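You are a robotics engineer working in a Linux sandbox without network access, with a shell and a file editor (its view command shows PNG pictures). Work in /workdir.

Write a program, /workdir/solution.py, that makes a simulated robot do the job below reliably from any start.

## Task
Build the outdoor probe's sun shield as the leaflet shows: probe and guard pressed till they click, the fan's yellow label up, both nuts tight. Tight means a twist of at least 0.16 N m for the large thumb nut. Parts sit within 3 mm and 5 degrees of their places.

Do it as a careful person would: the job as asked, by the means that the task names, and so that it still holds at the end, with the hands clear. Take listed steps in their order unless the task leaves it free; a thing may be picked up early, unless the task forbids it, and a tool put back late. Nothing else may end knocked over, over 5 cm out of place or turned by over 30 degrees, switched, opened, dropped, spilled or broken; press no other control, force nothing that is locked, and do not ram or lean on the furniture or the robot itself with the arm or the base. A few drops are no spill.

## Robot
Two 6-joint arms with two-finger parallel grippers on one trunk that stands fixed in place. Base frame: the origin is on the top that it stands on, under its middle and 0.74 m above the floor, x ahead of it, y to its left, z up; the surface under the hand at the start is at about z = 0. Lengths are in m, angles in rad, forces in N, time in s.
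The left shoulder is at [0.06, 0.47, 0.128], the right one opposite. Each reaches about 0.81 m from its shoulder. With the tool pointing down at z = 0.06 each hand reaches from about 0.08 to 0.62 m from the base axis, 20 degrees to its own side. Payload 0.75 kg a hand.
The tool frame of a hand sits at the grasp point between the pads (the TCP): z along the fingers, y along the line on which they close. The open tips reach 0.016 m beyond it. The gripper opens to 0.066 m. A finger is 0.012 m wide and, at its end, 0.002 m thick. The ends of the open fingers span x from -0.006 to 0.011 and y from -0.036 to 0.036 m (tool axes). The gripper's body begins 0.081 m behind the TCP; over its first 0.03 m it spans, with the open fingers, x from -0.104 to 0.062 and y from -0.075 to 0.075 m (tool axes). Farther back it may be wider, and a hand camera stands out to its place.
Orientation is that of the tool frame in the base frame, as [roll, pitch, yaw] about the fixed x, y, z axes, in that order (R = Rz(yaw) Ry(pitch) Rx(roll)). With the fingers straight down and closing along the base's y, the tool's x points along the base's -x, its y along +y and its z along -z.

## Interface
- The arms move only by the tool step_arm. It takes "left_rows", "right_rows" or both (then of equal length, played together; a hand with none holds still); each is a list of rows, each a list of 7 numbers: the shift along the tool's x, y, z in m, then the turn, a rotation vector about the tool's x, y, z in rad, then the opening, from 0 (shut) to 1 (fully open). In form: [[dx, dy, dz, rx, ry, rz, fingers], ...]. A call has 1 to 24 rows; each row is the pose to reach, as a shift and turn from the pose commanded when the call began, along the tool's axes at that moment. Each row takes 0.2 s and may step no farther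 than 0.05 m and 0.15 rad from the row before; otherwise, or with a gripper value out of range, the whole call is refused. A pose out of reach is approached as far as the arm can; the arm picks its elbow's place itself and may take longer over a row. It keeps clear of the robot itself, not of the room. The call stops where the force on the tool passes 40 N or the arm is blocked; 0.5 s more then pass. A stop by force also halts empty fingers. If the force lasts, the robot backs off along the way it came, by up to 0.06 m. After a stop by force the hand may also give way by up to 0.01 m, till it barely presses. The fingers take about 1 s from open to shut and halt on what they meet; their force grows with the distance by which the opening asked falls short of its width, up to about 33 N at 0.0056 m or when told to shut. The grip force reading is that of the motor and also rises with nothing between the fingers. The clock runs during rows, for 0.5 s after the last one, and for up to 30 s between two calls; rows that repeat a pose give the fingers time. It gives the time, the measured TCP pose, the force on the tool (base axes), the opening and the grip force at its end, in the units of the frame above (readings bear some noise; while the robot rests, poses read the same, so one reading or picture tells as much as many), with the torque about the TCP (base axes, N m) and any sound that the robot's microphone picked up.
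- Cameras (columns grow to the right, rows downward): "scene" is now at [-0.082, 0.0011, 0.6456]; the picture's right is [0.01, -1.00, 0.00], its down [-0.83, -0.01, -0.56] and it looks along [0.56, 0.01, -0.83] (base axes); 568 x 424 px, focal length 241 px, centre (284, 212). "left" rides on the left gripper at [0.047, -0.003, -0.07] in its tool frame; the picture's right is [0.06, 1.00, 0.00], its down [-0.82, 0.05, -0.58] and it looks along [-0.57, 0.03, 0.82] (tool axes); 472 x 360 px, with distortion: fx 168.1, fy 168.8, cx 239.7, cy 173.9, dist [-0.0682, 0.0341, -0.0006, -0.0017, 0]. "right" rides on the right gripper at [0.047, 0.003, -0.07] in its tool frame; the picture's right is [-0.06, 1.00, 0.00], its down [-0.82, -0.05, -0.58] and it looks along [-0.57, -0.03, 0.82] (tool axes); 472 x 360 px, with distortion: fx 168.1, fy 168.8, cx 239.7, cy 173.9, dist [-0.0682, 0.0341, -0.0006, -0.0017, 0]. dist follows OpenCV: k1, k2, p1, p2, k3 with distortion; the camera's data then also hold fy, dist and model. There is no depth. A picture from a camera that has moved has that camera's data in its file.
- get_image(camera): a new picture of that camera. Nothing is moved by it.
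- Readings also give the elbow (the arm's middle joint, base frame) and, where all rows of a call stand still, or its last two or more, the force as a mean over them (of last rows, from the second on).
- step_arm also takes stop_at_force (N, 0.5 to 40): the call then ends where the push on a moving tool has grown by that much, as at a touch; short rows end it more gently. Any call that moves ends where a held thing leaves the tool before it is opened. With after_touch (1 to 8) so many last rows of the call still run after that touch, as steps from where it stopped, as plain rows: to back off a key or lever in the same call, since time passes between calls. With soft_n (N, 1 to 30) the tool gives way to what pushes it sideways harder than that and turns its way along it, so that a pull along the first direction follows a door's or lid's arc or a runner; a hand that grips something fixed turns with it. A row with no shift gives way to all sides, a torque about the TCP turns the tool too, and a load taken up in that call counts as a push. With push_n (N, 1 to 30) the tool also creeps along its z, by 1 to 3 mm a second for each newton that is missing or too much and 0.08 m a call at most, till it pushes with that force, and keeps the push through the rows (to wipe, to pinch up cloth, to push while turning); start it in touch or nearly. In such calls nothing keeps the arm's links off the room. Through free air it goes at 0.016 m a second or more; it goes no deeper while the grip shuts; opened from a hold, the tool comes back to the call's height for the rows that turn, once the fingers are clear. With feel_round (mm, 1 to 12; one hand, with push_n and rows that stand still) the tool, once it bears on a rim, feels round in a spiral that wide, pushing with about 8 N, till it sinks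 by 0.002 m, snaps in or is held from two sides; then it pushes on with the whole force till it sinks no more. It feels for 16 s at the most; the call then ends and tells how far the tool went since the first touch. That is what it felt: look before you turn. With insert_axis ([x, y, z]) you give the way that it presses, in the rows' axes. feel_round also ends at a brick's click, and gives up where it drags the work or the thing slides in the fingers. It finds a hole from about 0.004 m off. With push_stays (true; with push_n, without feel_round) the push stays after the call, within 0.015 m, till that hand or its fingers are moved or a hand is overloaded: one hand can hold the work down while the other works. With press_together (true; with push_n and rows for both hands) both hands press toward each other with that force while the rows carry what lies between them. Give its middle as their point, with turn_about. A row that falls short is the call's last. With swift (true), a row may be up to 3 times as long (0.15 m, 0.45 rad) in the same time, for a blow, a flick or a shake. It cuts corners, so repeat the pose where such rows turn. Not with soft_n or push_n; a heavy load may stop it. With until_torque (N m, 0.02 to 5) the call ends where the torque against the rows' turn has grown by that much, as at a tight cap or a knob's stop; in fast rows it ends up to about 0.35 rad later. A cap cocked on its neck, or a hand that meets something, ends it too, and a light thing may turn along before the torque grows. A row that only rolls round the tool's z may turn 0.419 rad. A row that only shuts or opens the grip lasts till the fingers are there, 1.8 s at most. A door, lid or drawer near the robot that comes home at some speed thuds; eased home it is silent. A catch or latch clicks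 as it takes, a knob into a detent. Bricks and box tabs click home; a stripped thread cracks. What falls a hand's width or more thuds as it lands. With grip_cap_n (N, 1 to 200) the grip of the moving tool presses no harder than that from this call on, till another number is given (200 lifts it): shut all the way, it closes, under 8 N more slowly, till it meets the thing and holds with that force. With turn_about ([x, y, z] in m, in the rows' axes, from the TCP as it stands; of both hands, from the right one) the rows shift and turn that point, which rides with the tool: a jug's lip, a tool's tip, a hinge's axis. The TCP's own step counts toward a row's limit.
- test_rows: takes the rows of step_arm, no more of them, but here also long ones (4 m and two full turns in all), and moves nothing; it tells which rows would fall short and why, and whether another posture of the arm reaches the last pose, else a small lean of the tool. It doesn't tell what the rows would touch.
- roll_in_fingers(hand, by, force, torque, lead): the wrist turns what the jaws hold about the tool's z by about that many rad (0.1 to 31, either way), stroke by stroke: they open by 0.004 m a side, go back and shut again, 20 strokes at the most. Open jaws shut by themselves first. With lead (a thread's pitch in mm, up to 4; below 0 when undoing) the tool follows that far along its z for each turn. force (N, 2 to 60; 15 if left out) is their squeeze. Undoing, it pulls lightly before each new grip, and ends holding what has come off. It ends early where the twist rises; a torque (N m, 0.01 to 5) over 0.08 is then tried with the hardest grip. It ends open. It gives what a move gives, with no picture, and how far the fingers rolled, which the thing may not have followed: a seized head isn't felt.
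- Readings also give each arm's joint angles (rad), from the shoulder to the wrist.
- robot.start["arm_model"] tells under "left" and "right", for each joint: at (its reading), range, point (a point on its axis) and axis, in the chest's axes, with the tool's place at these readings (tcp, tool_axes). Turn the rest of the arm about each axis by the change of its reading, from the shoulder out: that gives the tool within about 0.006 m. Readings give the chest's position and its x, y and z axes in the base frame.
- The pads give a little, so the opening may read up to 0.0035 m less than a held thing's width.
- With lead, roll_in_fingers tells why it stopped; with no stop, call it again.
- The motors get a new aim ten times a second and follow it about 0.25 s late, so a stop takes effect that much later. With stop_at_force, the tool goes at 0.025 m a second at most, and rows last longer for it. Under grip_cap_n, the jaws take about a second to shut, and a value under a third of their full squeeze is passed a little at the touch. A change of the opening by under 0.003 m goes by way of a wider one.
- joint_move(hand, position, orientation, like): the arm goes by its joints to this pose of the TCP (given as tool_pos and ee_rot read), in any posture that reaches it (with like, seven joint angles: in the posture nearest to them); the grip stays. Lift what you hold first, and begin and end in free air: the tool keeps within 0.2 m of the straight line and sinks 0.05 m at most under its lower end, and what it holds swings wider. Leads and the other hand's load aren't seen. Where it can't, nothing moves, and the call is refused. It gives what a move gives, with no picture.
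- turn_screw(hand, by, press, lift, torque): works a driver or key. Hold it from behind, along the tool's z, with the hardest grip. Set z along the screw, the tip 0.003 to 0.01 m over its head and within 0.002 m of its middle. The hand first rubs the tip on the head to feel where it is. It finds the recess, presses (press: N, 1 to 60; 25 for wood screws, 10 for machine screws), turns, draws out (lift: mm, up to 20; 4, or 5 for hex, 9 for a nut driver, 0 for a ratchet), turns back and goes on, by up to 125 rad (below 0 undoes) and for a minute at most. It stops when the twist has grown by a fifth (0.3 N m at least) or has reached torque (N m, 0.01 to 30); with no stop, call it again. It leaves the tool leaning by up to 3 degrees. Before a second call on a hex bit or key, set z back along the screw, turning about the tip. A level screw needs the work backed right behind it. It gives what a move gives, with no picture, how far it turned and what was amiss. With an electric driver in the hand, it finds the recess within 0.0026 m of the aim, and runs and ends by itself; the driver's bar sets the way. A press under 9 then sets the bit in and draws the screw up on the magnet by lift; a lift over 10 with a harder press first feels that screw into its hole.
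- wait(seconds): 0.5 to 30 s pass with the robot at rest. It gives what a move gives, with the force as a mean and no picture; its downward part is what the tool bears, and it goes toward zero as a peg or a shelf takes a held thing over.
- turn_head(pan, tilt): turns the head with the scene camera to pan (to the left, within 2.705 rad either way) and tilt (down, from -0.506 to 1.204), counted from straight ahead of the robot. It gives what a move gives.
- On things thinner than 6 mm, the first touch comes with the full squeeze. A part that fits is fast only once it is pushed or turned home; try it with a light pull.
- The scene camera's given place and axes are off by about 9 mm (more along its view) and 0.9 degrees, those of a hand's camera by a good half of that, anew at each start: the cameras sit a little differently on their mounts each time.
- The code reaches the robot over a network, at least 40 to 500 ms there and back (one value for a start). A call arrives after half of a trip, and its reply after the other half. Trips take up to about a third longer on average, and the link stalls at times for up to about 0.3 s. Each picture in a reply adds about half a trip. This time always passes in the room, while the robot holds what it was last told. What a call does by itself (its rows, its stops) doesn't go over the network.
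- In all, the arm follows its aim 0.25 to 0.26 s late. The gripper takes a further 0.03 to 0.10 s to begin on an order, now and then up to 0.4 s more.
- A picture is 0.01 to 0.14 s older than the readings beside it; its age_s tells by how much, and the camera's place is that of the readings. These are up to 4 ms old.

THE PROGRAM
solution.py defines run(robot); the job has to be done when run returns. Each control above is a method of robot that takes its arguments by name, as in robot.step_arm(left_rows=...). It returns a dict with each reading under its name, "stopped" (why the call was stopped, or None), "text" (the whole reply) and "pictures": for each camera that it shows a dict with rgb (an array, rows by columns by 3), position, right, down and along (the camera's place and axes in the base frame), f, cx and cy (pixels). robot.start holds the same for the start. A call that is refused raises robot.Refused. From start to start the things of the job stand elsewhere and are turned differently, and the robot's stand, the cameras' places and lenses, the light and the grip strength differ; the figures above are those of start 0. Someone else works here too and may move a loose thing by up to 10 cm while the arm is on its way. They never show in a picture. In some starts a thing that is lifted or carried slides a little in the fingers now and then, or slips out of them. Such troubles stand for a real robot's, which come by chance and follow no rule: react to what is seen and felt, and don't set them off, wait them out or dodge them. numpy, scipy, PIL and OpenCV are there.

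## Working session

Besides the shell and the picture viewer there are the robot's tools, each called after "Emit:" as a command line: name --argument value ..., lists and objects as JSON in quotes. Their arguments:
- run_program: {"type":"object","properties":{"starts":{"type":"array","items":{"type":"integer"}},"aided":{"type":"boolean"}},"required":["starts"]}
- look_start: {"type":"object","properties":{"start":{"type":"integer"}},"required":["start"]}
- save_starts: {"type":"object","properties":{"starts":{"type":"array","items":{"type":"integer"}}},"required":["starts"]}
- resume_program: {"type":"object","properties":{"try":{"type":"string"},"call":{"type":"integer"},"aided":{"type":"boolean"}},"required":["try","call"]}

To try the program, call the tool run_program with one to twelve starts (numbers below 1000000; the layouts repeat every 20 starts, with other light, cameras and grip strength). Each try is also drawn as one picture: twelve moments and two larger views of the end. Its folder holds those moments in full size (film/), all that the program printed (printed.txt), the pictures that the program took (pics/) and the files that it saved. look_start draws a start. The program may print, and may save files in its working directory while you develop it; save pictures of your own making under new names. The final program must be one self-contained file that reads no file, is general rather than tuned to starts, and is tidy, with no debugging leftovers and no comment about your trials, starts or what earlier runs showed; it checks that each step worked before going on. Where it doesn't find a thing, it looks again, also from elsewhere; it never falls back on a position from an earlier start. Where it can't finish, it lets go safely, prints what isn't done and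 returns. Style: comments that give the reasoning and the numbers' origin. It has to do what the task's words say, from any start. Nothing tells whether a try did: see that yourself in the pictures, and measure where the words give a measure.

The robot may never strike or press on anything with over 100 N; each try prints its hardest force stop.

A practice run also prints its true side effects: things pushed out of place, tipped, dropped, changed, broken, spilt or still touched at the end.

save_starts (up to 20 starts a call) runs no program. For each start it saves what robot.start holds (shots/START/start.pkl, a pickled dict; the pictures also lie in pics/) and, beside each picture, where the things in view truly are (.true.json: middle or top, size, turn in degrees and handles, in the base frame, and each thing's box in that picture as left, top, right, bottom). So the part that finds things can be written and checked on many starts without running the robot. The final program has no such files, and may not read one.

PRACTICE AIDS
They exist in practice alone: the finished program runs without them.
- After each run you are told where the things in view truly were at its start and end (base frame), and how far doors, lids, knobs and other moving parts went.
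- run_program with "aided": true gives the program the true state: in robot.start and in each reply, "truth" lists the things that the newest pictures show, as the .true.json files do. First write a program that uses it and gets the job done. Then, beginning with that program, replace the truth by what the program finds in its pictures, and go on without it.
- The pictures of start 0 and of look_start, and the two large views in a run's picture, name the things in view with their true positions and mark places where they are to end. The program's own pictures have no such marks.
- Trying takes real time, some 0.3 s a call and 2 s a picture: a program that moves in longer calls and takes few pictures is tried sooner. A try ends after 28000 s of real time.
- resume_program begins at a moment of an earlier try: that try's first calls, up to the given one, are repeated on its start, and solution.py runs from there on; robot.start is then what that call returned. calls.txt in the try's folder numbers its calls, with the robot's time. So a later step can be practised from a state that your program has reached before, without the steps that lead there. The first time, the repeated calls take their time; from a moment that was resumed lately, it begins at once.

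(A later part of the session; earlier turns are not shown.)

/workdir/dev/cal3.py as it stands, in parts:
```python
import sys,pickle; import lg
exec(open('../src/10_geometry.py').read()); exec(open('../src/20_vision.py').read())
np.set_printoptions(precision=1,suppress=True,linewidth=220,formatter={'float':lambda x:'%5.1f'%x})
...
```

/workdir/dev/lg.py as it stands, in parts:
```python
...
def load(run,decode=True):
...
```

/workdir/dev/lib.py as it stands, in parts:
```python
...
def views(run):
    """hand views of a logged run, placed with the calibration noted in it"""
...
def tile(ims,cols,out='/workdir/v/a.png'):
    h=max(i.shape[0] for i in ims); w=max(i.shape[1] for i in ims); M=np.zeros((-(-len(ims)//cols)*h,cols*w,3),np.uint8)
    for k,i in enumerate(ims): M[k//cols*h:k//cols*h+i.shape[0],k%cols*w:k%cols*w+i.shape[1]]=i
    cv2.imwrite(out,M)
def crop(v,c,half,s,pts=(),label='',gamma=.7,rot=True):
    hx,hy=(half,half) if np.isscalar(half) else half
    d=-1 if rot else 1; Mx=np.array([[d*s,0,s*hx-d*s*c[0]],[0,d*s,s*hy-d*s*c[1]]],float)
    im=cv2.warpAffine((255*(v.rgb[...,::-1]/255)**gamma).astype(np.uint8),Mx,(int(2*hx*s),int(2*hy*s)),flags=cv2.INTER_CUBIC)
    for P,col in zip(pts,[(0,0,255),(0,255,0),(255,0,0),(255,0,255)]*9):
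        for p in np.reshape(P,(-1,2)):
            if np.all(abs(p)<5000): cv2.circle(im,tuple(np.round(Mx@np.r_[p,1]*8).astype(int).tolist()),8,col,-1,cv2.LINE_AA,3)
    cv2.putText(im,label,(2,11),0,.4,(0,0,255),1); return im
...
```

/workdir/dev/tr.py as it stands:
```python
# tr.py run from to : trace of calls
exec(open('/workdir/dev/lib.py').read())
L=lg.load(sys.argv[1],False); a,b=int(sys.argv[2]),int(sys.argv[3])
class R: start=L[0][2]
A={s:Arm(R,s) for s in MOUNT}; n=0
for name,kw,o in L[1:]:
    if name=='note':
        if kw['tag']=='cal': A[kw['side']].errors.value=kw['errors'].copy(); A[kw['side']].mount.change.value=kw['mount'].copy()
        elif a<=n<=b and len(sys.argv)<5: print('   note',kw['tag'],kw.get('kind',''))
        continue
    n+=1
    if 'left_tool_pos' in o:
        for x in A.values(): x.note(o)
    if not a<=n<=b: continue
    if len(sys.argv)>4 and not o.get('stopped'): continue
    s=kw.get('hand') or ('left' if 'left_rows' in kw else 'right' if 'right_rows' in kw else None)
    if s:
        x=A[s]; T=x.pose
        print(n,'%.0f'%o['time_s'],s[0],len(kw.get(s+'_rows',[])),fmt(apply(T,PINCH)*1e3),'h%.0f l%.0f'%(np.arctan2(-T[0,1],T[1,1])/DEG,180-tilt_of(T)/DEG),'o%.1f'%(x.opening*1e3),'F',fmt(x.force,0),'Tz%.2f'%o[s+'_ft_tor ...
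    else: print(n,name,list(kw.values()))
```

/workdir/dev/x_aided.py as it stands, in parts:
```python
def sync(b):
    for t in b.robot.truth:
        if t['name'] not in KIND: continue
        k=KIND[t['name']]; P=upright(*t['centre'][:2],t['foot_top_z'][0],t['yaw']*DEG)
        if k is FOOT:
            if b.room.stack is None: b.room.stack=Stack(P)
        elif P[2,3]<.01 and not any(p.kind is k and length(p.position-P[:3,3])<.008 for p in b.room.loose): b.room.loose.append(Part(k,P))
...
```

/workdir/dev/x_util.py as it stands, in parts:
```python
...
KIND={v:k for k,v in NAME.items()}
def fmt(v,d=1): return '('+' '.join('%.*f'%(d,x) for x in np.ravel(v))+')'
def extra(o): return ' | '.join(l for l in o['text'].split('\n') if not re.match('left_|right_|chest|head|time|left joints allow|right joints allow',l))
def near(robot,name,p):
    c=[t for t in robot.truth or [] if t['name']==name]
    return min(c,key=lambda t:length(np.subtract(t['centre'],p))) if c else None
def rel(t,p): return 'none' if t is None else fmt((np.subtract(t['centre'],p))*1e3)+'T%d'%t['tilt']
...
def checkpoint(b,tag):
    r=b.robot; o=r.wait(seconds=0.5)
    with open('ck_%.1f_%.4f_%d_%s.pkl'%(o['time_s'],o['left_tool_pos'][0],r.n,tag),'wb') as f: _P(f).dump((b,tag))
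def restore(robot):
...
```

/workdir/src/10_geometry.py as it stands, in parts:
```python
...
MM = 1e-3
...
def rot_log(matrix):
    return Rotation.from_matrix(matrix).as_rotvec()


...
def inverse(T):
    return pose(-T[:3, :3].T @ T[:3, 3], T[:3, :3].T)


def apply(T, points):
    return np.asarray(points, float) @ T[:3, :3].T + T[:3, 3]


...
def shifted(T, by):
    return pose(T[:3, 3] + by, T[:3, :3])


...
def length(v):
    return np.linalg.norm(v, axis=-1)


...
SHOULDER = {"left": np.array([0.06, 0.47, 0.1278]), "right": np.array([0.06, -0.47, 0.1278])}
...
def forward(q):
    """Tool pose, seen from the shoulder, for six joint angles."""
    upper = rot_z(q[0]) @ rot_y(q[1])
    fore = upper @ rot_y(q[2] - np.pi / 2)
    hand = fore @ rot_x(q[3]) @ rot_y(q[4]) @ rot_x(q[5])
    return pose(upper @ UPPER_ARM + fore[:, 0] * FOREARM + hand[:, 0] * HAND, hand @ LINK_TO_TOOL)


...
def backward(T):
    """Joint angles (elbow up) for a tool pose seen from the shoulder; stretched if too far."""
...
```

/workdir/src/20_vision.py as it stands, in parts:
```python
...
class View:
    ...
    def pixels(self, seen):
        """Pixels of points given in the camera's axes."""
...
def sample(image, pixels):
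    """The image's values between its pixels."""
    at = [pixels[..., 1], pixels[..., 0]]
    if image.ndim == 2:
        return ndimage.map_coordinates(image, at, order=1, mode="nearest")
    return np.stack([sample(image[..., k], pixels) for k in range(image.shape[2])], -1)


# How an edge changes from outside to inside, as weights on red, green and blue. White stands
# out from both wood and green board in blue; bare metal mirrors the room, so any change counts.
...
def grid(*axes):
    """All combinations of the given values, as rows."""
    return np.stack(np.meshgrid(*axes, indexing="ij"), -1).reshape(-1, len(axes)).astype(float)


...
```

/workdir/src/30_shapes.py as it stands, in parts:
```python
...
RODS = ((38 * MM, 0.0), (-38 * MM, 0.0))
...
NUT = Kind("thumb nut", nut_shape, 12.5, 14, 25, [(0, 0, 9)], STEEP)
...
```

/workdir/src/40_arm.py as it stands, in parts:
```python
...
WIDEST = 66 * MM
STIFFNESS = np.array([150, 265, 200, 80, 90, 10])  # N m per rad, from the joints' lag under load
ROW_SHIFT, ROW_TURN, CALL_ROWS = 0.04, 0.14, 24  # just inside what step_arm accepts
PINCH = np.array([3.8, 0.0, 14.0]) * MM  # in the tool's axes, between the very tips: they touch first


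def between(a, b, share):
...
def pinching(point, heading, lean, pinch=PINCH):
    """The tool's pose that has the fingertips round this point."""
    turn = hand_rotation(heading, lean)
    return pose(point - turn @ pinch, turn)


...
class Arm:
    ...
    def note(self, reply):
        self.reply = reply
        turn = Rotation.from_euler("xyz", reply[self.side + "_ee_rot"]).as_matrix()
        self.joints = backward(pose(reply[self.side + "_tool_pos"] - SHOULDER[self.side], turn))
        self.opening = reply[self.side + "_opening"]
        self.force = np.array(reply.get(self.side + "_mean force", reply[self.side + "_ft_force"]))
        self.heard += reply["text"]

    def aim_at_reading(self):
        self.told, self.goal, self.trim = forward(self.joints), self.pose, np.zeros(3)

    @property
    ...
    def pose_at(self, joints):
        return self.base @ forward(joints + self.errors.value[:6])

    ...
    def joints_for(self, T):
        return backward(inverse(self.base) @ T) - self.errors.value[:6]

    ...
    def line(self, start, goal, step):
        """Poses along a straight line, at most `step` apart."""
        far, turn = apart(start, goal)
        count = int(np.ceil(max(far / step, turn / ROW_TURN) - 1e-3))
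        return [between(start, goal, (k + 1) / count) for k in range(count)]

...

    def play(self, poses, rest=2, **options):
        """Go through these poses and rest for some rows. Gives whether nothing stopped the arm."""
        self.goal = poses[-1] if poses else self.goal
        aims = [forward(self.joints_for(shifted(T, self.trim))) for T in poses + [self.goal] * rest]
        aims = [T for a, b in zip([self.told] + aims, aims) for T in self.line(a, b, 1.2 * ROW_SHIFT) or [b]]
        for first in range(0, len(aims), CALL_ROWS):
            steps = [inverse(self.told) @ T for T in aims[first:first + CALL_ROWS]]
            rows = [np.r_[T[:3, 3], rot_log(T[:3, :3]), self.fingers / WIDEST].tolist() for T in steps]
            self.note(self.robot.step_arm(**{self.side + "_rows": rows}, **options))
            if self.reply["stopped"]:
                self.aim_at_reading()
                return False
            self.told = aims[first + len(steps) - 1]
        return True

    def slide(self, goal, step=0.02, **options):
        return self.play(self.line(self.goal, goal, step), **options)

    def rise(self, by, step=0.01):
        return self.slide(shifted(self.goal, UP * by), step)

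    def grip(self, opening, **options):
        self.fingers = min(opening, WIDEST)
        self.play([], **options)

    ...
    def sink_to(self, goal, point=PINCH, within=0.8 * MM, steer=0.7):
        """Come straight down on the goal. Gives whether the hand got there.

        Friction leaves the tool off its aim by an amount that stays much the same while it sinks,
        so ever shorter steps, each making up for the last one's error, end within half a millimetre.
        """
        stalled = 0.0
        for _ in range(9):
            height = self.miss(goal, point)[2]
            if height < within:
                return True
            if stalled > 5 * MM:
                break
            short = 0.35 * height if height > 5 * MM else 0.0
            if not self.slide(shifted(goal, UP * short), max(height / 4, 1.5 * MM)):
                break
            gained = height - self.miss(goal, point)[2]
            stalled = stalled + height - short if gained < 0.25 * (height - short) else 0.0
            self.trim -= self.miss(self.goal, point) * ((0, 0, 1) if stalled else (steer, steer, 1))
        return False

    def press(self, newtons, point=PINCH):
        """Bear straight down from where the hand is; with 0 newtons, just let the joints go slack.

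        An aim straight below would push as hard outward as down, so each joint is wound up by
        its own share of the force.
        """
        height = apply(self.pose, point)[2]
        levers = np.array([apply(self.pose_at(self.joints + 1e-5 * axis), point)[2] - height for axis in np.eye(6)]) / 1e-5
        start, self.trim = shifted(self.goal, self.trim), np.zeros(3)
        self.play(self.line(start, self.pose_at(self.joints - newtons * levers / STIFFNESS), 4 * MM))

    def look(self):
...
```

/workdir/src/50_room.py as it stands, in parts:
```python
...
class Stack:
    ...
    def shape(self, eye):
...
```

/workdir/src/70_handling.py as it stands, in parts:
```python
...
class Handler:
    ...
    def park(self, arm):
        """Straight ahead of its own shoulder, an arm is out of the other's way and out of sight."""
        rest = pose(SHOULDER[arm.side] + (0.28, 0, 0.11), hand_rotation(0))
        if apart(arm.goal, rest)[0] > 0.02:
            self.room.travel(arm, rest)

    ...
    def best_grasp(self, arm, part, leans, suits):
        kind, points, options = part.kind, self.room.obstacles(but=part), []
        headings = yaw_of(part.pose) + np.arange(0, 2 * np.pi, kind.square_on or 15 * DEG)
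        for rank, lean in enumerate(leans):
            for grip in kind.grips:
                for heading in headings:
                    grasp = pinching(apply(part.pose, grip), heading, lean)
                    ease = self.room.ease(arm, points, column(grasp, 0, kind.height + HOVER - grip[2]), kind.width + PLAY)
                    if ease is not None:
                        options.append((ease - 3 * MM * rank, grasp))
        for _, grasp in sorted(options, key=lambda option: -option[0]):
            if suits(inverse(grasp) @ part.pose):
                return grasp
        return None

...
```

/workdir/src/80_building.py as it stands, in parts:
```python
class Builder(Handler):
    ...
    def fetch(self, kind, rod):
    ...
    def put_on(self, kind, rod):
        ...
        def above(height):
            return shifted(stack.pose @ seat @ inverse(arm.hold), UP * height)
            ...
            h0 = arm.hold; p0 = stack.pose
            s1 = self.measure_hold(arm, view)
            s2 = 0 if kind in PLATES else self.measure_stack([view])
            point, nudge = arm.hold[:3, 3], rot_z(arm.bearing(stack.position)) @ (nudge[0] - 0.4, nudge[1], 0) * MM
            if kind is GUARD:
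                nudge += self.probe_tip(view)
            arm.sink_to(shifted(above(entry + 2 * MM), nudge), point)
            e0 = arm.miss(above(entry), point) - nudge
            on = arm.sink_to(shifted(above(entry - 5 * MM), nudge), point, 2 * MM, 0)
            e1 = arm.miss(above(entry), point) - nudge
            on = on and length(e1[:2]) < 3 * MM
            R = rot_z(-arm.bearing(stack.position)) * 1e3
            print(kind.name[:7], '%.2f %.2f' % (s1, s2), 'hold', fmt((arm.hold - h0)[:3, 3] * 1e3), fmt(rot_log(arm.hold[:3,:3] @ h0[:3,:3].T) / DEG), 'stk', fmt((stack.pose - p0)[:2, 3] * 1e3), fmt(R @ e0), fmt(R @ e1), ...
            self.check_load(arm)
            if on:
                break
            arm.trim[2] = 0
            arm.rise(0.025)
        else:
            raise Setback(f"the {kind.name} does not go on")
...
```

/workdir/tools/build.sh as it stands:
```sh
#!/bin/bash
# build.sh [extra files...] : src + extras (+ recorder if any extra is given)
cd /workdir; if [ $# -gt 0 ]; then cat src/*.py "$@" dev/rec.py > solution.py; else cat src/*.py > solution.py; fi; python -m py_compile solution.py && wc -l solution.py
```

Emit:
run_program --starts '[0,2,5]' --aided true

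```text
start 0: the program ran to its end; ended at 119 s after 95 calls; force stops 0; side effects: none; picture: runs/015_start0/film.png
truly, at the start (base frame, m): shield foot middle [0.367, 0.107, 0.073], turned -90.0 degrees; louvre ring middle [0.269, 0.362, 0.012], turned 20.0 degrees; short spacer middle [0.4, -0.283, 0.013], turned 159.0 degrees; short spacer middle [0.276, -0.041, 0.013], turned -76.0 degrees; louvre ring middle [0.231, 0.134, 0.007], turned 90.0 degrees; short spacer middle [0.34, -0.149, 0.013], turned -76.0 degrees; louvre ring middle [0.409, 0.444, 0.012], turned -85.0 degrees; short spacer middle [0.422, 0.004, 0.008], turned -77.0 degrees; short spacer middle [0.458, -0.261, 0.013], turned -53.0 degrees; fan deck middle [0.421, 0.305, 0.017], turned -85.0 degrees; small fan middle [0.485, 0.096, 0.01], turned 47.0 degrees; shield roof middle [0.432, -0.083, 0.019], turned -90.0 degrees; long spacer middle [0.37, -0.304, 0.019], turned 140.0 degrees; long spacer middle [0.373, -0.187, 0.024], turned 149.0 degrees; long probe middle [0.178, -0.209, 0.022], turned -161.0 degrees; sintered probe guard middle [0.233, 0.224, 0.018], turned 169.0 degrees
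truly, at the end (base frame, m): shield foot middle [0.367, 0.107, 0.073], turned -90.0 degrees; louvre ring middle [0.269, 0.362, 0.012], turned 20.0 degrees; short spacer middle [0.4, -0.283, 0.013], turned 159.0 degrees; louvre ring middle [0.231, 0.134, 0.007], turned 90.0 degrees; short spacer middle [0.34, -0.149, 0.013], turned -76.0 degrees; louvre ring middle [0.409, 0.444, 0.012], turned -85.0 degrees; short spacer middle [0.422, 0.004, 0.008], turned -77.0 degrees; short spacer middle [0.458, -0.261, 0.013], turned -53.0 degrees; fan deck middle [0.421, 0.305, 0.017], turned -85.0 degrees; small fan middle [0.485, 0.096, 0.01], turned 47.0 degrees; shield roof middle [0.432, -0.083, 0.019], turned -90.0 degrees; long spacer middle [0.37, -0.304, 0.019], turned 140.0 degrees; long spacer middle [0.373, -0.187, 0.024], turned 149.0 degrees; long probe middle [0.178, -0.209, 0.022], turned -161.0 degrees; sintered probe guard middle [0.233, 0.224, 0.018], turned 169.0 degrees; large thumb nut middle [0.098, -0.157, 0.007], turned 95.0 degrees
30 0 (-1 -4 -2 3 3 2 2 2 -2 -4) (-4 7 8 6 2 -1)
30 1 (1 8 5 11 19 30 29 30 24 16) (-1 16 8 -1 0 -1)
30 2 (5 8 5 10 11 12 11 14 8 4) (-0 16 4 2 6 2)
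30 3 (-1 -4 1 3 -2 -2 10 -4 1 -4) (0 15 7 -4 0 1)
30 4 (0 -3 -4 1 2 7 -2 2 -5 -3) (-0 15 8 -2 -3 1)
30 5 (1 -2 2 0 8 1 6 9 3 1) (1 13 11 3 -3 1)
0 1 (-21 -15 -22 -32 1 36 23 40 35 -54) (1 -54 164 2 -82 1)
0 2 (94 116 35 47 17 62 67 71 66 92) (0 -6 92 -2 -44 0)
0 4 (-37 -80 -82 -36 -35 6 -21 -12 -19 -58) (1 -22 120 2 -58 1)
real 88 s cpu 1 s

start 2: the program ran to its end; ended at 118 s after 95 calls; force stops 0; side effects: none; picture: runs/015_start2/film.png
truly, at the start (base frame, m): shield foot middle [0.369, 0.101, 0.073], turned -90.0 degrees; louvre ring middle [0.287, 0.422, 0.012], turned -95.0 degrees; short spacer middle [0.652, -0.189, 0.008], turned -149.0 degrees; short spacer middle [0.219, 0.131, 0.008], turned -138.0 degrees; louvre ring middle [0.261, 0.274, 0.012], turned -172.0 degrees; short spacer middle [0.134, -0.235, 0.008], turned 150.0 degrees; short spacer middle [0.436, -0.245, 0.013], turned 24.0 degrees; louvre ring middle [0.426, 0.41, 0.012], turned -95.0 degrees; short spacer middle [0.197, 0.027, 0.008], turned -54.0 degrees; short spacer middle [0.252, 0.068, 0.008], turned 150.0 degrees; fan deck middle [0.413, 0.27, 0.017], turned -95.0 degrees; small fan middle [0.108, -0.167, 0.01], turned 88.0 degrees; shield roof middle [0.432, -0.083, 0.019], turned -90.0 degrees; long spacer middle [0.326, -0.078, 0.024], turned -10.0 degrees; long spacer middle [0.293, -0.169, 0.024], turned -150.0 degrees; long probe middle [0.498, 0.134, 0.022], turned 146.0 degrees
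truly, at the end (base frame, m): shield foot middle [0.369, 0.101, 0.073], turned -90.0 degrees; louvre ring middle [0.287, 0.422, 0.012], turned -95.0 degrees; short spacer middle [0.652, -0.189, 0.008], turned -149.0 degrees; short spacer middle [0.219, 0.131, 0.008], turned -138.0 degrees; louvre ring middle [0.261, 0.274, 0.012], turned -172.0 degrees; short spacer middle [0.134, -0.235, 0.008], turned 150.0 degrees; short spacer middle [0.436, -0.245, 0.013], turned 24.0 degrees; louvre ring middle [0.426, 0.41, 0.012], turned -95.0 degrees; short spacer middle [0.197, 0.027, 0.008], turned -54.0 degrees; short spacer middle [0.252, 0.068, 0.008], turned 150.0 degrees; fan deck middle [0.413, 0.27, 0.017], turned -95.0 degrees; small fan middle [0.108, -0.167, 0.01], turned 88.0 degrees; shield roof middle [0.432, -0.083, 0.019], turned -90.0 degrees; long spacer middle [0.326, -0.078, 0.024], turned -10.0 degrees; long spacer middle [0.293, -0.169, 0.024], turned -150.0 degrees; long probe middle [0.498, 0.134, 0.022], turned 146.0 degrees
30 0 (-2 -1 -3 2 5 3 1 2 -2 -1) (-1 8 7 -6 3 9)
30 1 (6 5 4 9 17 29 30 31 26 18) (-0 18 6 -3 3 -0)
30 2 (5 2 -3 2 11 17 18 16 10 3) (0 17 3 -1 -1 -2)
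30 3 (-5 2 -1 5 5 3 3 6 -1 -10) (1 15 7 -10 0 5)
30 4 (-1 -5 -8 -1 9 2 8 9 2 3) (1 15 7 -3 3 4)
30 5 (-5 -8 -4 2 -0 0 6 9 4 1) (1 15 8 1 -0 1)
0 1 (-20 -22 -29 -12 2 -5 30 21 -1 -32) (-1 -32 98 -1 -44 -1)
0 2 (95 94 44 42 13 -11 9 12 7 57) (-1 -17 57 0 -28 -2)
0 4 (-61 -40 -63 -26 -6 -41 -40 -38 -72 -49) (-1 -35 100 -1 -49 -1)
real 86 s cpu 1 s

start 5: the program ran to its end; ended at 116 s after 95 calls; force stops 0; side effects: none; picture: runs/015_start5/film.png
truly, at the start (base frame, m): shield foot middle [0.378, 0.105, 0.073], turned -89.0 degrees; louvre ring middle [0.262, 0.444, 0.012], turned -83.0 degrees; short spacer middle [0.134, -0.089, 0.008], turned 27.0 degrees; short spacer middle [0.335, -0.021, 0.013], turned 175.0 degrees; louvre ring middle [0.28, 0.305, 0.012], turned -83.0 degrees; short spacer middle [0.152, -0.195, 0.008], turned -132.0 degrees; short spacer middle [0.196, -0.053, 0.008], turned 26.0 degrees; louvre ring middle [0.401, 0.461, 0.012], turned -83.0 degrees; short spacer middle [0.269, 0.193, 0.008], turned -50.0 degrees; short spacer middle [0.5, 0.026, 0.008], turned 2.0 degrees; fan deck middle [0.419, 0.322, 0.017], turned -83.0 degrees; small fan middle [0.42, -0.218, 0.015], turned -94.0 degrees; shield roof middle [0.432, -0.083, 0.019], turned -90.0 degrees; long spacer middle [0.47, 0.107, 0.019], turned 129.0 degrees; long spacer middle [0.281, -0.111, 0.024], turned 34.0 degrees; long probe middle [0.5, 0.072, 0.022], turned -5.0 degrees
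truly, at the end (base frame, m): shield foot middle [0.378, 0.105, 0.073], turned -89.0 degrees; louvre ring middle [0.262, 0.444, 0.012], turned -83.0 degrees; short spacer middle [0.134, -0.089, 0.008], turned 27.0 degrees; short spacer middle [0.335, -0.021, 0.013], turned 175.0 degrees; louvre ring middle [0.28, 0.305, 0.012], turned -83.0 degrees; short spacer middle [0.152, -0.195, 0.008], turned -132.0 degrees; short spacer middle [0.196, -0.053, 0.008], turned 26.0 degrees; louvre ring middle [0.401, 0.461, 0.012], turned -83.0 degrees; short spacer middle [0.269, 0.193, 0.008], turned -50.0 degrees; short spacer middle [0.5, 0.026, 0.008], turned 2.0 degrees; fan deck middle [0.419, 0.322, 0.017], turned -83.0 degrees; small fan middle [0.42, -0.218, 0.015], turned -94.0 degrees; shield roof middle [0.432, -0.083, 0.019], turned -90.0 degrees; long spacer middle [0.47, 0.107, 0.019], turned 129.0 degrees; long spacer middle [0.281, -0.111, 0.024], turned 34.0 degrees; long probe middle [0.5, 0.072, 0.022], turned -5.0 degrees
30 0 (-2 -4 -3 1 1 2 -1 1 -5 -3) (-3 8 5 5 5 -2)
30 1 (5 5 4 9 17 29 27 29 24 16) (-1 16 7 1 -0 1)
30 2 (2 8 5 11 13 12 14 8 4 8) (0 15 8 -1 -6 3)
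30 3 (4 4 1 6 1 0 2 5 -0 1) (-1 15 9 1 -4 -1)
30 4 (4 1 -1 1 2 5 5 9 1 -6) (1 14 10 -2 -6 2)
30 5 (-0 -5 -8 -3 -3 1 1 1 -4 0) (0 13 9 -1 0 0)
0 1 (-8 -26 -26 -29 5 -25 -15 -5 -26 -23) (-0 -23 109 0 -54 -4)
0 2 (145 140 123 89 39 80 79 150 127 119) (-0 -37 119 2 -59 -4)
0 4 (-82 -60 -84 -43 -58 -41 -38 -33 -81 -82) (-0 -43 163 1 -82 -4)
real 85 s cpu 1 s
```

```bash
cd /workdir
python - <<'E'
p='src/40_arm.py'; s=open(p).read()
s=s.replace('''ROW_SHIFT, ROW_TURN''','''# Stepping single joints to and fro shows where they rest: so far past their aim by the arm's
# weight, and so far short of it by friction (rad).
SAG, SLACK = np.array([0, 0.016, 0.008, 0, 0, 0]), np.array([0.0015, 0.0095, 0.0035, 0, 0, 0])
ROW_SHIFT, ROW_TURN''',1)
s=s.replace('''        self.told, self.goal, self.trim = forward(self.joints), self.pose, np.zeros(3)
''','''        """After a stop the robot aims at where it is."""
        self.told, self.wanted, self.drive = self.joints, self.joints, np.zeros(6)
        self.goal, self.trim = self.pose, np.zeros(3)

    def anchor(self):
        """Rows count from the robot's last aim; where that is not known, give it one outright."""
        here = forward(self.joints)
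        self.aim_at_reading()
        self.note(self.robot.joint_move(hand=self.side, position=(here[:3, 3] + SHOULDER[self.side]).tolist(),
                                        orientation=Rotation.from_matrix(here[:3, :3]).as_euler("xyz").tolist()))
''')
a=s.index("    def play("); b=s.index("    def slide(")
s=s[:a]+'''    def send(self, aims, rest=2, **options):
        """Give the motors these aims, then rest for some rows. Gives whether nothing stopped the arm."""
        aims = [forward(q) for q in [self.told] + aims]
        aims = [T for a, b in zip(aims, aims[1:]) for T in self.line(a, b, 1.2 * ROW_SHIFT) or [b]] + aims[-1:] * rest
        for first in range(0, len(aims), CALL_ROWS):
            steps = [inverse(forward(self.told)) @ T for T in aims[first:first + CALL_ROWS]]
            rows = [np.r_[T[:3, 3], rot_log(T[:3, :3]), self.fingers / WIDEST].tolist() for T in steps]
            self.note(self.robot.step_arm(**{self.side + "_rows": rows}, **options))
            if self.reply["stopped"]:
                self.aim_at_reading()
                return False
            self.told = backward(aims[first + len(steps) - 1])
        return True

    def play(self, poses, **options):
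        """Go through these poses; each joint's aim leads by its slack, the way that it is going."""
        aims = []
        for self.goal in poses:
            wanted = self.joints_for(shifted(self.goal, self.trim))
            self.drive = np.clip(self.drive + (wanted - self.wanted) / 0.001, -1, 1)
            self.wanted = wanted
            aims.append(wanted - SAG + SLACK * self.drive)
        return self.send(aims, **options)

'''+s[b:]
s=s.replace("        self.play([], **options)","        self.send([], **options)")
s=s.replace("return self.play(self.line(self.goal, goal, step), **options)","return self.play(self.line(self.goal, goal, step) or [goal], **options)")
s=s.replace('''        start, self.trim = shifted(self.goal, self.trim), np.zeros(3)
        self.play(self.line(start, self.pose_at(self.joints - newtons * levers / STIFFNESS), 4 * MM))
''','''        self.send(list(np.linspace(self.told, self.joints - SAG - newtons * levers / STIFFNESS
                                   - SLACK * np.sign(newtons * levers.round(2)), 4)[1:]))
        self.wanted, self.goal, self.trim = self.joints, self.pose, np.zeros(3)
''')
open(p,'w').write(s)
p='src/20_vision.py'; s=open(p).read()
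a=s.index("    at = [pixels[..., 1]"); b=s.index("# How an edge changes")
s=s[:a]+'''    flat = np.asarray(pixels, np.float32).reshape(-1, 2)
    rows = np.pad(flat, ((0, 256 - len(flat) % 256), (0, 0))).reshape(-1, 256, 2)  # remap wants a picture's shape
    values = cv2.remap(image, rows, None, cv2.INTER_LINEAR, borderMode=cv2.BORDER_REPLICATE)
    return values.reshape(-1, *image.shape[2:])[:len(flat)].reshape(np.shape(pixels)[:-1] + image.shape[2:])


'''+s[b:]
open(p,'w').write(s)
E
cat > dev/x_nut.py <<'E'

def run(robot):
    b,first=restore(robot); a=b.left; stack=b.room.stack
    for x in (b.left,b.right): x.note(robot.start); x.anchor()
    stack.levels=[.1345,.1345]
    if not any(p.kind is NUT for p in b.room.loose):
        b.park(a); robot.turn_head(pan=-1.3,tilt=.8); robot.get_image(camera='scene'); sync(b)
    for rod in (0,1):
        b.fetch(NUT,rod); b.put_on(NUT,rod); checkpoint(b,'n%d'%rod)
        c=apply(stack.pose,(*RODS[rod],0)); 
        def st(t): 
            print(t,'%.0f'%a.reply['time_s'],fmt((apply(a.pose,PINCH*(0,0,1))-c)*1e3),'q6 %.2f o%.1f'%(a.joints[5],a.opening*1e3),fmt(a.force,0),a.reply['left_ft_torque'][2],rel(near(robot,'large thumb nut',c),c),near(robot,'large thumb nut',c)['yaw'],'foot',rel(near(robot,'shield foot',c),stack.position),near(robot,'shield foot',c)['yaw'],extra(a.reply))
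        st('on'); a.press(2); st('press')
        for by in (3,12,31,31,31):
            a.note(robot.roll_in_fingers(hand='left',by=by,force=15,torque=.3,lead=1.0)); robot.get_image(camera='left'); st('roll')
        a.fingers=a.opening; a.anchor(); a.load=None; a.rise(.03)
E
python - <<'E'
p='/workdir/src/80_building.py'; s=open(p).read()
s=s.replace("            on = on and length(e1[:2]) < 3 * MM\n","            on = kind is NUT or on and length(e1[:2]) < 3 * MM\n").replace("above(entry - 5 * MM), nudge), point, 2 * MM, 0)","above(entry - (3 if kind is NUT else 5) * MM), nudge), point, 2 * MM, 0)")
open(p,'w').write(s)
p='/workdir/src/70_handling.py'; s=open(p).read()
s=s.replace("grasp = pinching(apply(part.pose, grip), heading, lean)","grasp = pinching(apply(part.pose, grip), heading, lean, ON_AXIS if kind is NUT else PINCH)")
open(p,'w').write(s)
p='/workdir/src/40_arm.py'; s=open(p).read()
s=s.replace("they touch first\n","they touch first\nON_AXIS = PINCH * (0, 0, 1)  # a nut is held on the axis that the wrist rolls about\n")
open(p,'w').write(s)
E
tools/build.sh dev/x_util.py dev/x_aided.py dev/x_nut.py; ls runs/014_start5/ck*_16.pkl
```

```text
1258 solution.py
runs/014_start5/ck_837.4_0.3656_418_16.pkl
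```

Emit:
resume_program --try "014_start5" --call 418 --aided true

```text
start 5: the program ran to its end; ended at 856 s after 9 calls; force stops 0; side effects: wash basket is still touched; picture: runs/016_start5/film.png
truly, at the start (base frame, m): shield foot middle [0.378, 0.105, 0.073], turned -89.0 degrees; louvre ring middle [0.262, 0.444, 0.012], turned -83.0 degrees; short spacer middle [0.134, -0.089, 0.008], turned 27.0 degrees; short spacer middle [0.335, -0.021, 0.013], turned 175.0 degrees; louvre ring middle [0.28, 0.305, 0.012], turned -83.0 degrees; short spacer middle [0.152, -0.195, 0.008], turned -132.0 degrees; short spacer middle [0.196, -0.053, 0.008], turned 26.0 degrees; louvre ring middle [0.401, 0.461, 0.012], turned -83.0 degrees; short spacer middle [0.269, 0.193, 0.008], turned -50.0 degrees; short spacer middle [0.5, 0.026, 0.008], turned 2.0 degrees; fan deck middle [0.419, 0.322, 0.017], turned -83.0 degrees; small fan middle [0.42, -0.218, 0.015], turned -94.0 degrees; shield roof middle [0.432, -0.083, 0.019], turned -90.0 degrees; long spacer middle [0.47, 0.107, 0.019], turned 129.0 degrees; long spacer middle [0.281, -0.111, 0.024], turned 34.0 degrees; long probe middle [0.5, 0.072, 0.022], turned -5.0 degrees
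truly, at the end (base frame, m): shield foot middle [0.379, 0.107, 0.073], turned -88.0 degrees; louvre ring middle [0.379, 0.107, 0.032], turned -88.0 degrees; short spacer middle [0.378, 0.145, 0.065], turned 44.0 degrees; short spacer middle [0.381, 0.069, 0.065], turned -155.0 degrees; louvre ring middle [0.379, 0.108, 0.05], turned -88.0 degrees; short spacer middle [0.378, 0.145, 0.046], turned 69.0 degrees; louvre ring middle [0.379, 0.107, 0.068], turned -89.0 degrees; short spacer middle [0.38, 0.07, 0.046], turned 17.0 degrees; fan deck middle [0.38, 0.108, 0.092], turned -89.0 degrees; small fan middle [0.38, 0.108, 0.103], turned -88.0 degrees; shield roof middle [0.379, 0.106, 0.136], turned -90.0 degrees; long spacer middle [0.381, 0.069, 0.112], turned -143.0 degrees; long spacer middle [0.378, 0.145, 0.112], turned 22.0 degrees; long probe middle [0.379, 0.107, 0.041], turned 32.0 degrees; sintered probe guard middle [0.379, 0.107, 0.057], turned -27.0 degrees; large thumb nut middle [0.341, -0.275, 0.012], turned -52.0 degrees
restored 014_start5/ck_837.4_0.3656_418_16.pkl 837.4 0.3658
CRASH Setback('the fingers do not get round the thumb nut') [('run', 1226), ('fetch', 1073), ('take', 971)]
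real 35 s cpu 2 s
```

```bash
cd /workdir; python dev/tr.py 016_start5 3 9; cat > /tmp/a.py <<'E'
exec(open('/workdir/dev/lib.py').read())
seen={}
for run in sorted(glob.glob('/workdir/runs/0*')):
    if not os.path.exists(run+'/log.pkl'): continue
    for n,kw,o in lg.load(run,False):
        for t in o.get('truth') or []:
            if t['name'] not in KIND and 'shirt' not in t['name']: seen.setdefault((t['name'],run.split('start')[1],round(t['centre'][1],1)),t)
for k in sorted(seen): t=seen[k]; print(k[0],k[1],t['centre'],t['size'],t['yaw'],t['tilt'],t['foot_top_z'])
E
python /tmp/a.py | cut -c1-130 | head -50
```

```text
3 845 l 21 (335.7 470.9 228.3) h0 l1 o65.9 F (4 -0 2) Tz-0.01 
4 849 r 16 (276.6 -257.7 47.3) h17 l31 o65.5 F (-1 2 9) Tz-0.18 
5 get_image ['right']
6 851 r 4 (278.6 -268.9 21.0) h16 l31 o40.3 F (-1 2 3) Tz-0.19 
7 853 r 7 (278.4 -267.9 15.8) h16 l31 o40.5 F (-3 -1 8) Tz-0.24 
8 855 r 5 (279.3 -267.2 15.8) h17 l31 o40.5 F (-8 -4 21) Tz-0.50 
9 856 r 3 (281.9 -265.3 16.4) h17 l32 o40.5 F (-11 -6 31) Tz-0.61 
green parts board 0 [0.367, -0.148, 0.008] [0.29, 0.29, 0.015] -90.0 0 [0.0, 0.015]
green parts board 0 [0.345, 0.368, 0.005] [0.29, 0.29, 0.009] -85.0 0 [0.0, 0.009]
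green parts board 5 [0.367, -0.153, 0.008] [0.29, 0.29, 0.015] -90.0 0 [0.0, 0.015]
green parts board 5 [0.367, -0.148, 0.008] [0.29, 0.29, 0.015] -90.0 0 [0.0, 0.015]
green parts board 5 [0.34, 0.383, 0.005] [0.29, 0.29, 0.009] -83.0 0 [0.0, 0.009]
green parts board 6 [0.367, -0.148, 0.008] [0.29, 0.29, 0.015] -90.0 0 [0.0, 0.015]
green parts board 6 [0.373, 0.362, 0.005] [0.29, 0.29, 0.009] -90.0 0 [0.0, 0.009]
green parts board 7 [0.367, -0.148, 0.008] [0.29, 0.29, 0.015] -90.0 0 [0.0, 0.015]
green parts board 7 [0.347, 0.364, 0.005] [0.29, 0.29, 0.009] -99.0 0 [0.0, 0.009]
green parts board 9 [0.367, -0.148, 0.008] [0.29, 0.29, 0.015] -90.0 0 [0.0, 0.015]
green parts board 9 [0.339, 0.367, 0.005] [0.29, 0.29, 0.009] -91.0 0 [0.0, 0.009]
sun shield leaflet 5 [0.63, 0.11, 0.133] [0.42, 0.193, 0.265] -91.0 0 [0.0, 0.265]
sun shield leaflet 9 [0.626, 0.102, 0.133] [0.42, 0.193, 0.265] -90.0 0 [0.0, 0.265]
washing basket 0 [0.422, -0.478, 0.043] [0.3, 0.44, 0.085] -90.0 0 [0.0, 0.085]
washing basket 5 [0.422, -0.478, 0.043] [0.3, 0.44, 0.085] -90.0 0 [0.0, 0.085]
washing basket 6 [0.422, -0.478, 0.043] [0.3, 0.44, 0.085] -90.0 0 [0.0, 0.085]
washing basket 9 [0.422, -0.478, 0.043] [0.3, 0.44, 0.085] -90.0 0 [0.0, 0.085]
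```

```bash
cd /workdir; python - <<'E'
p='/workdir/dev/x_nut.py'; s=open(p).read()
s=s.replace("    stack.levels=","    b.room.furniture=np.vstack([b.room.furniture,grid(np.arange(.2,.65,.015),[-.328,-.34,-.36],[.086,.06])])\n    stack.levels=")
open(p,'w').write(s)
p='/workdir/src/40_arm.py'; s=open(p).read()
s=s.replace("            if stalled > 5 * MM:\n","            if stalled > 4 * MM or self.force[2] > 7:  # sinking freely it reads 1 to 4 N\n")
open(p,'w').write(s)
E
tools/build.sh dev/x_util.py dev/x_aided.py dev/x_nut.py; cat > /tmp/a.py <<'E'
exec(open('/workdir/dev/lib.py').read())
ims=[]
for st in (1,3,4,7,8,9):
    L=lg.load(f'007_start{st}')
    I=[o['pictures']['scene']['rgb'][...,::-1] for n,kw,o in L if n=='get_image' and 'scene' in o['pictures']]
    ims.append(I[0][30:380,:]); print(len(I),[kw for n,kw,o in L if n=='turn_head'])
tile(ims,3)
E
python /tmp/a.py | head -1
```

```text
1259 solution.py
1 [{'pan': 0.0, 'tilt': 1.2}]
```

Emit:
resume_program --try "014_start5" --call 418 --aided true

```text
start 5: the program ran to its end; ended at 1416 s after 94 calls; force stops 0; side effects: none; picture: runs/017_start5/film.png
truly, at the start (base frame, m): shield foot middle [0.378, 0.105, 0.073], turned -89.0 degrees; louvre ring middle [0.262, 0.444, 0.012], turned -83.0 degrees; short spacer middle [0.134, -0.089, 0.008], turned 27.0 degrees; short spacer middle [0.335, -0.021, 0.013], turned 175.0 degrees; louvre ring middle [0.28, 0.305, 0.012], turned -83.0 degrees; short spacer middle [0.152, -0.195, 0.008], turned -132.0 degrees; short spacer middle [0.196, -0.053, 0.008], turned 26.0 degrees; louvre ring middle [0.401, 0.461, 0.012], turned -83.0 degrees; short spacer middle [0.269, 0.193, 0.008], turned -50.0 degrees; short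 spacer middle [0.5, 0.026, 0.008], turned 2.0 degrees; fan deck middle [0.419, 0.322, 0.017], turned -83.0 degrees; small fan middle [0.42, -0.218, 0.015], turned -94.0 degrees; shield roof middle [0.432, -0.083, 0.019], turned -90.0 degrees; long spacer middle [0.47, 0.107, 0.019], turned 129.0 degrees; long spacer middle [0.281, -0.111, 0.024], turned 34.0 degrees; long probe middle [0.5, 0.072, 0.022], turned -5.0 degrees
truly, at the end (base frame, m): shield foot middle [0.388, 0.121, 0.073], turned -90.0 degrees; louvre ring middle [0.388, 0.121, 0.032], turned -90.0 degrees; louvre ring middle [0.388, 0.121, 0.05], turned -89.0 degrees; louvre ring middle [0.388, 0.122, 0.069], turned -90.0 degrees; fan deck middle [0.388, 0.121, 0.092], turned -90.0 degrees; shield roof middle [0.389, 0.12, 0.135], turned -90.0 degrees; large thumb nut middle [0.388, 0.159, 0.142], turned 160.0 degrees; large thumb nut middle [0.389, 0.083, 0.147], turned -127.0 degrees; green t-shirt middle [0.307, -0.488, 0.039], its own corners (two of the hem, then the upper outer ends) [[0.388, -0.492, 0.006], [0.312, -0.511, 0.005], [0.291, -0.39, 0.005], [0.368, -0.561, 0.007]], the middle of its top edge [0.215, -0.435, 0.006], 17% lying open; washing basket middle [0.422, -0.478, 0.043], turned -90.0 degrees; sun shield leaflet middle [0.63, 0.11, 0.133], turned -91.0 degrees; orange t-shirt middle [0.514, -0.459, 0.039], its own corners (two of the hem, then the upper outer ends) [[0.49, -0.399, 0.005], [0.537, -0.45, 0.005], [0.504, -0.566, 0.005], [0.476, -0.483, 0.005]], the middle of its top edge [0.493, -0.475, 0.081], 17% lying open; green parts board middle [0.34, 0.383, 0.005], turned -83.0 degrees; green parts board middle [0.366, -0.151, 0.008], turned -90.0 degrees
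restored 014_start5/ck_837.4_0.3656_418_16.pkl 837.4 0.3658
thumb n 0.79 0.81 hold (-0.4 0.0 -0.2) (0.1 -0.6 -0.1) stk (1.1 -0.9) (0.4 0.2 0.3) (-0.3 0.4 0.3) True
on 908 (-0.3 0.8 153.3) q6 0.06 o23.0 (5 -6 6) -0.01 (-0.6 0.9 153.0)T0 20.0 foot (-1.7 2.0 73.0)T0 -88.0 
press 911 (-0.2 0.7 153.4) q6 0.06 o23.0 (-2 3 3) -0.01 (-0.6 0.9 153.0)T0 20.0 foot (-1.7 2.0 73.0)T0 -88.0 
roll 940 (-3.3 2.2 153.8) q6 2.99 o23.9 (2 -3 2) 0.08 (-3.6 1.9 148.0)T0 -133.0 foot (-1.7 2.0 73.0)T0 -88.0 fingers rolled: 2.67 | strokes: 5 | stopped: the arm has no room for the strokes
roll 964 (-4.5 3.8 155.9) q6 3.06 o23.2 (-3 5 0) -0.01 (-3.6 1.9 147.0)T1 -120.0 foot (-1.7 2.0 73.0)T0 -88.0 fingers rolled: 0.052 | strokes: 3 | stopped: the arm has no room for the strokes
roll 1003 (-5.1 3.8 154.8) q6 3.06 o23.2 (-0 1 0) -0.01 (-3.6 1.9 147.0)T1 -121.0 foot (-1.7 2.0 73.0)T0 -88.0 fingers rolled: 0.052 | strokes: 3 | stopped: the arm has no room for the strokes
roll 1021 (-6.7 3.2 157.9) q6 2.48 o0.0 (-4 5 -2) -0.04 (-2.6 1.9 147.0)T0 -126.0 foot (-1.7 2.0 73.0)T0 -88.0 fingers rolled: 0.0 | strokes: 0 | stopped: the grip shut on nothing
roll 1023 (-6.6 3.1 158.1) q6 2.48 o0.0 (-3 4 -2) -0.02 (-2.6 1.9 147.0)T0 -126.0 foot (-1.7 2.0 73.0)T0 -88.0 fingers rolled: 0.0 | strokes: 0 | stopped: the jaws are shut, and hold nothing
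thumb n 0.75 0.78 hold (0.2 -0.1 -0.1) (0.2 0.3 0.1) stk (-0.9 1.3) (-0.6 0.3 2.4) (0.3 0.8 -2.6) True
on 1101 (0.4 0.7 150.4) q6 -0.10 o23.2 (1 -1 2) -0.01 (0.4 0.7 150.0)T0 97.0 foot (-0.8 0.7 73.0)T0 -88.0 
press 1104 (0.3 1.2 148.4) q6 -0.10 o23.0 (1 -1 1) 0.01 (0.4 0.7 149.0)T0 97.0 foot (-0.8 0.7 73.0)T0 -88.0 
roll 1126 (1.9 2.4 148.7) q6 0.79 o57.1 (0 -0 1) -0.03 (0.4 0.7 147.0)T0 -71.0 foot (0.2 0.7 73.0)T0 -88.0 fingers rolled: 3.002 | strokes: 3
roll 1207 (-1.0 0.9 151.6) q6 3.06 o65.9 (-2 2 -2) 0.02 (0.4 0.7 145.0)T0 13.0 foot (0.2 0.7 73.0)T0 -88.0 fingers rolled: 11.362 | strokes: 6
roll 1276 (-2.6 -0.3 152.1) q6 2.59 o65.9 (4 -3 1) 0.03 (9.4 13.7 144.0)T0 57.0 foot (7.2 13.7 73.0)T0 -90.0 fingers rolled: 6.144 | strokes: 5
roll 1343 (8.0 13.3 149.1) q6 3.06 o65.7 (-1 1 -1) -0.02 (10.4 13.7 144.0)T0 -52.0 foot (8.2 13.7 73.0)T0 -90.0 fingers rolled: 2.286 | strokes: 4
roll 1413 (16.5 20.5 143.2) q6 2.68 o65.2 (2 2 6) -0.07 (10.4 10.7 145.0)T2 160.0 foot (8.2 12.7 74.0)T2 -90.0 fingers rolled: 9.076 | strokes: 4
real 1791 s cpu 5 s
```

View /workdir/v/a.png

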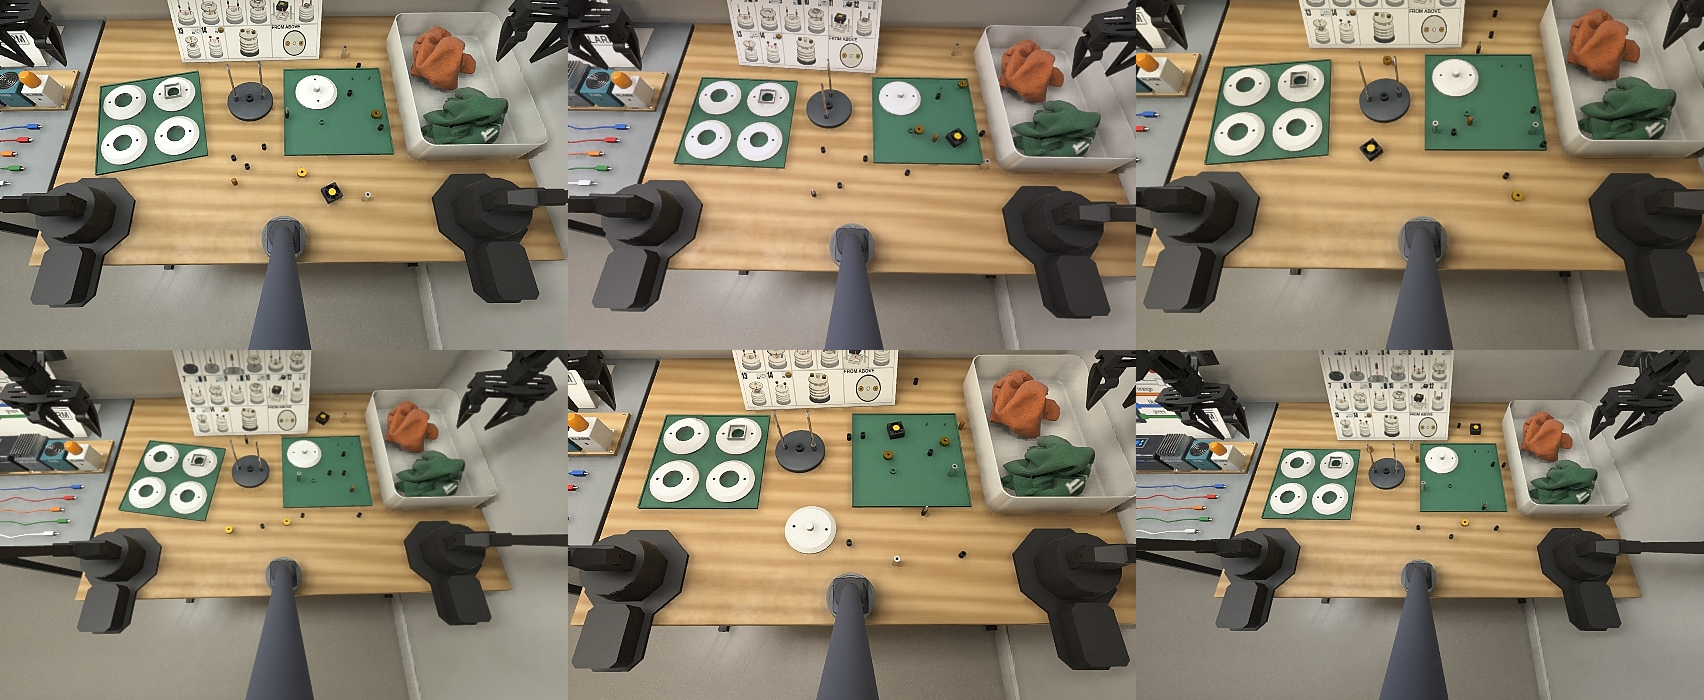

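```bash
cd /workdir
cat > /tmp/a.py <<'E'
exec(open('/workdir/dev/lib.py').read())
ims=[]
V=views('014_start5'); 
sel=[v for v in V if v.tag in('hover','after')]
pick=[v for v in sel if v.note['kind'] in('fan deck','small fan','fan','shield roof','roof')]+[v for v in sel if v.note['kind'] in('louvre ring',)][2:4]+[v for v in sel if v.note['kind'] in('long spacer',)][2:4]+[v for v in sel if v.note['kind'] in('short spacer',)][-1:]+[v for v in views('017_start5') if v.tag=='hover'][:1]
for v in pick:
    ims.append(crop(v,(240,165),(100,100),1.8,[],f'{v.n} {v.tag} {v.note["kind"]}',gamma=.9))
tile(ims,4)
E
OMP_NUM_THREADS=1 python /tmp/a.py
```

```text
(no output)
```

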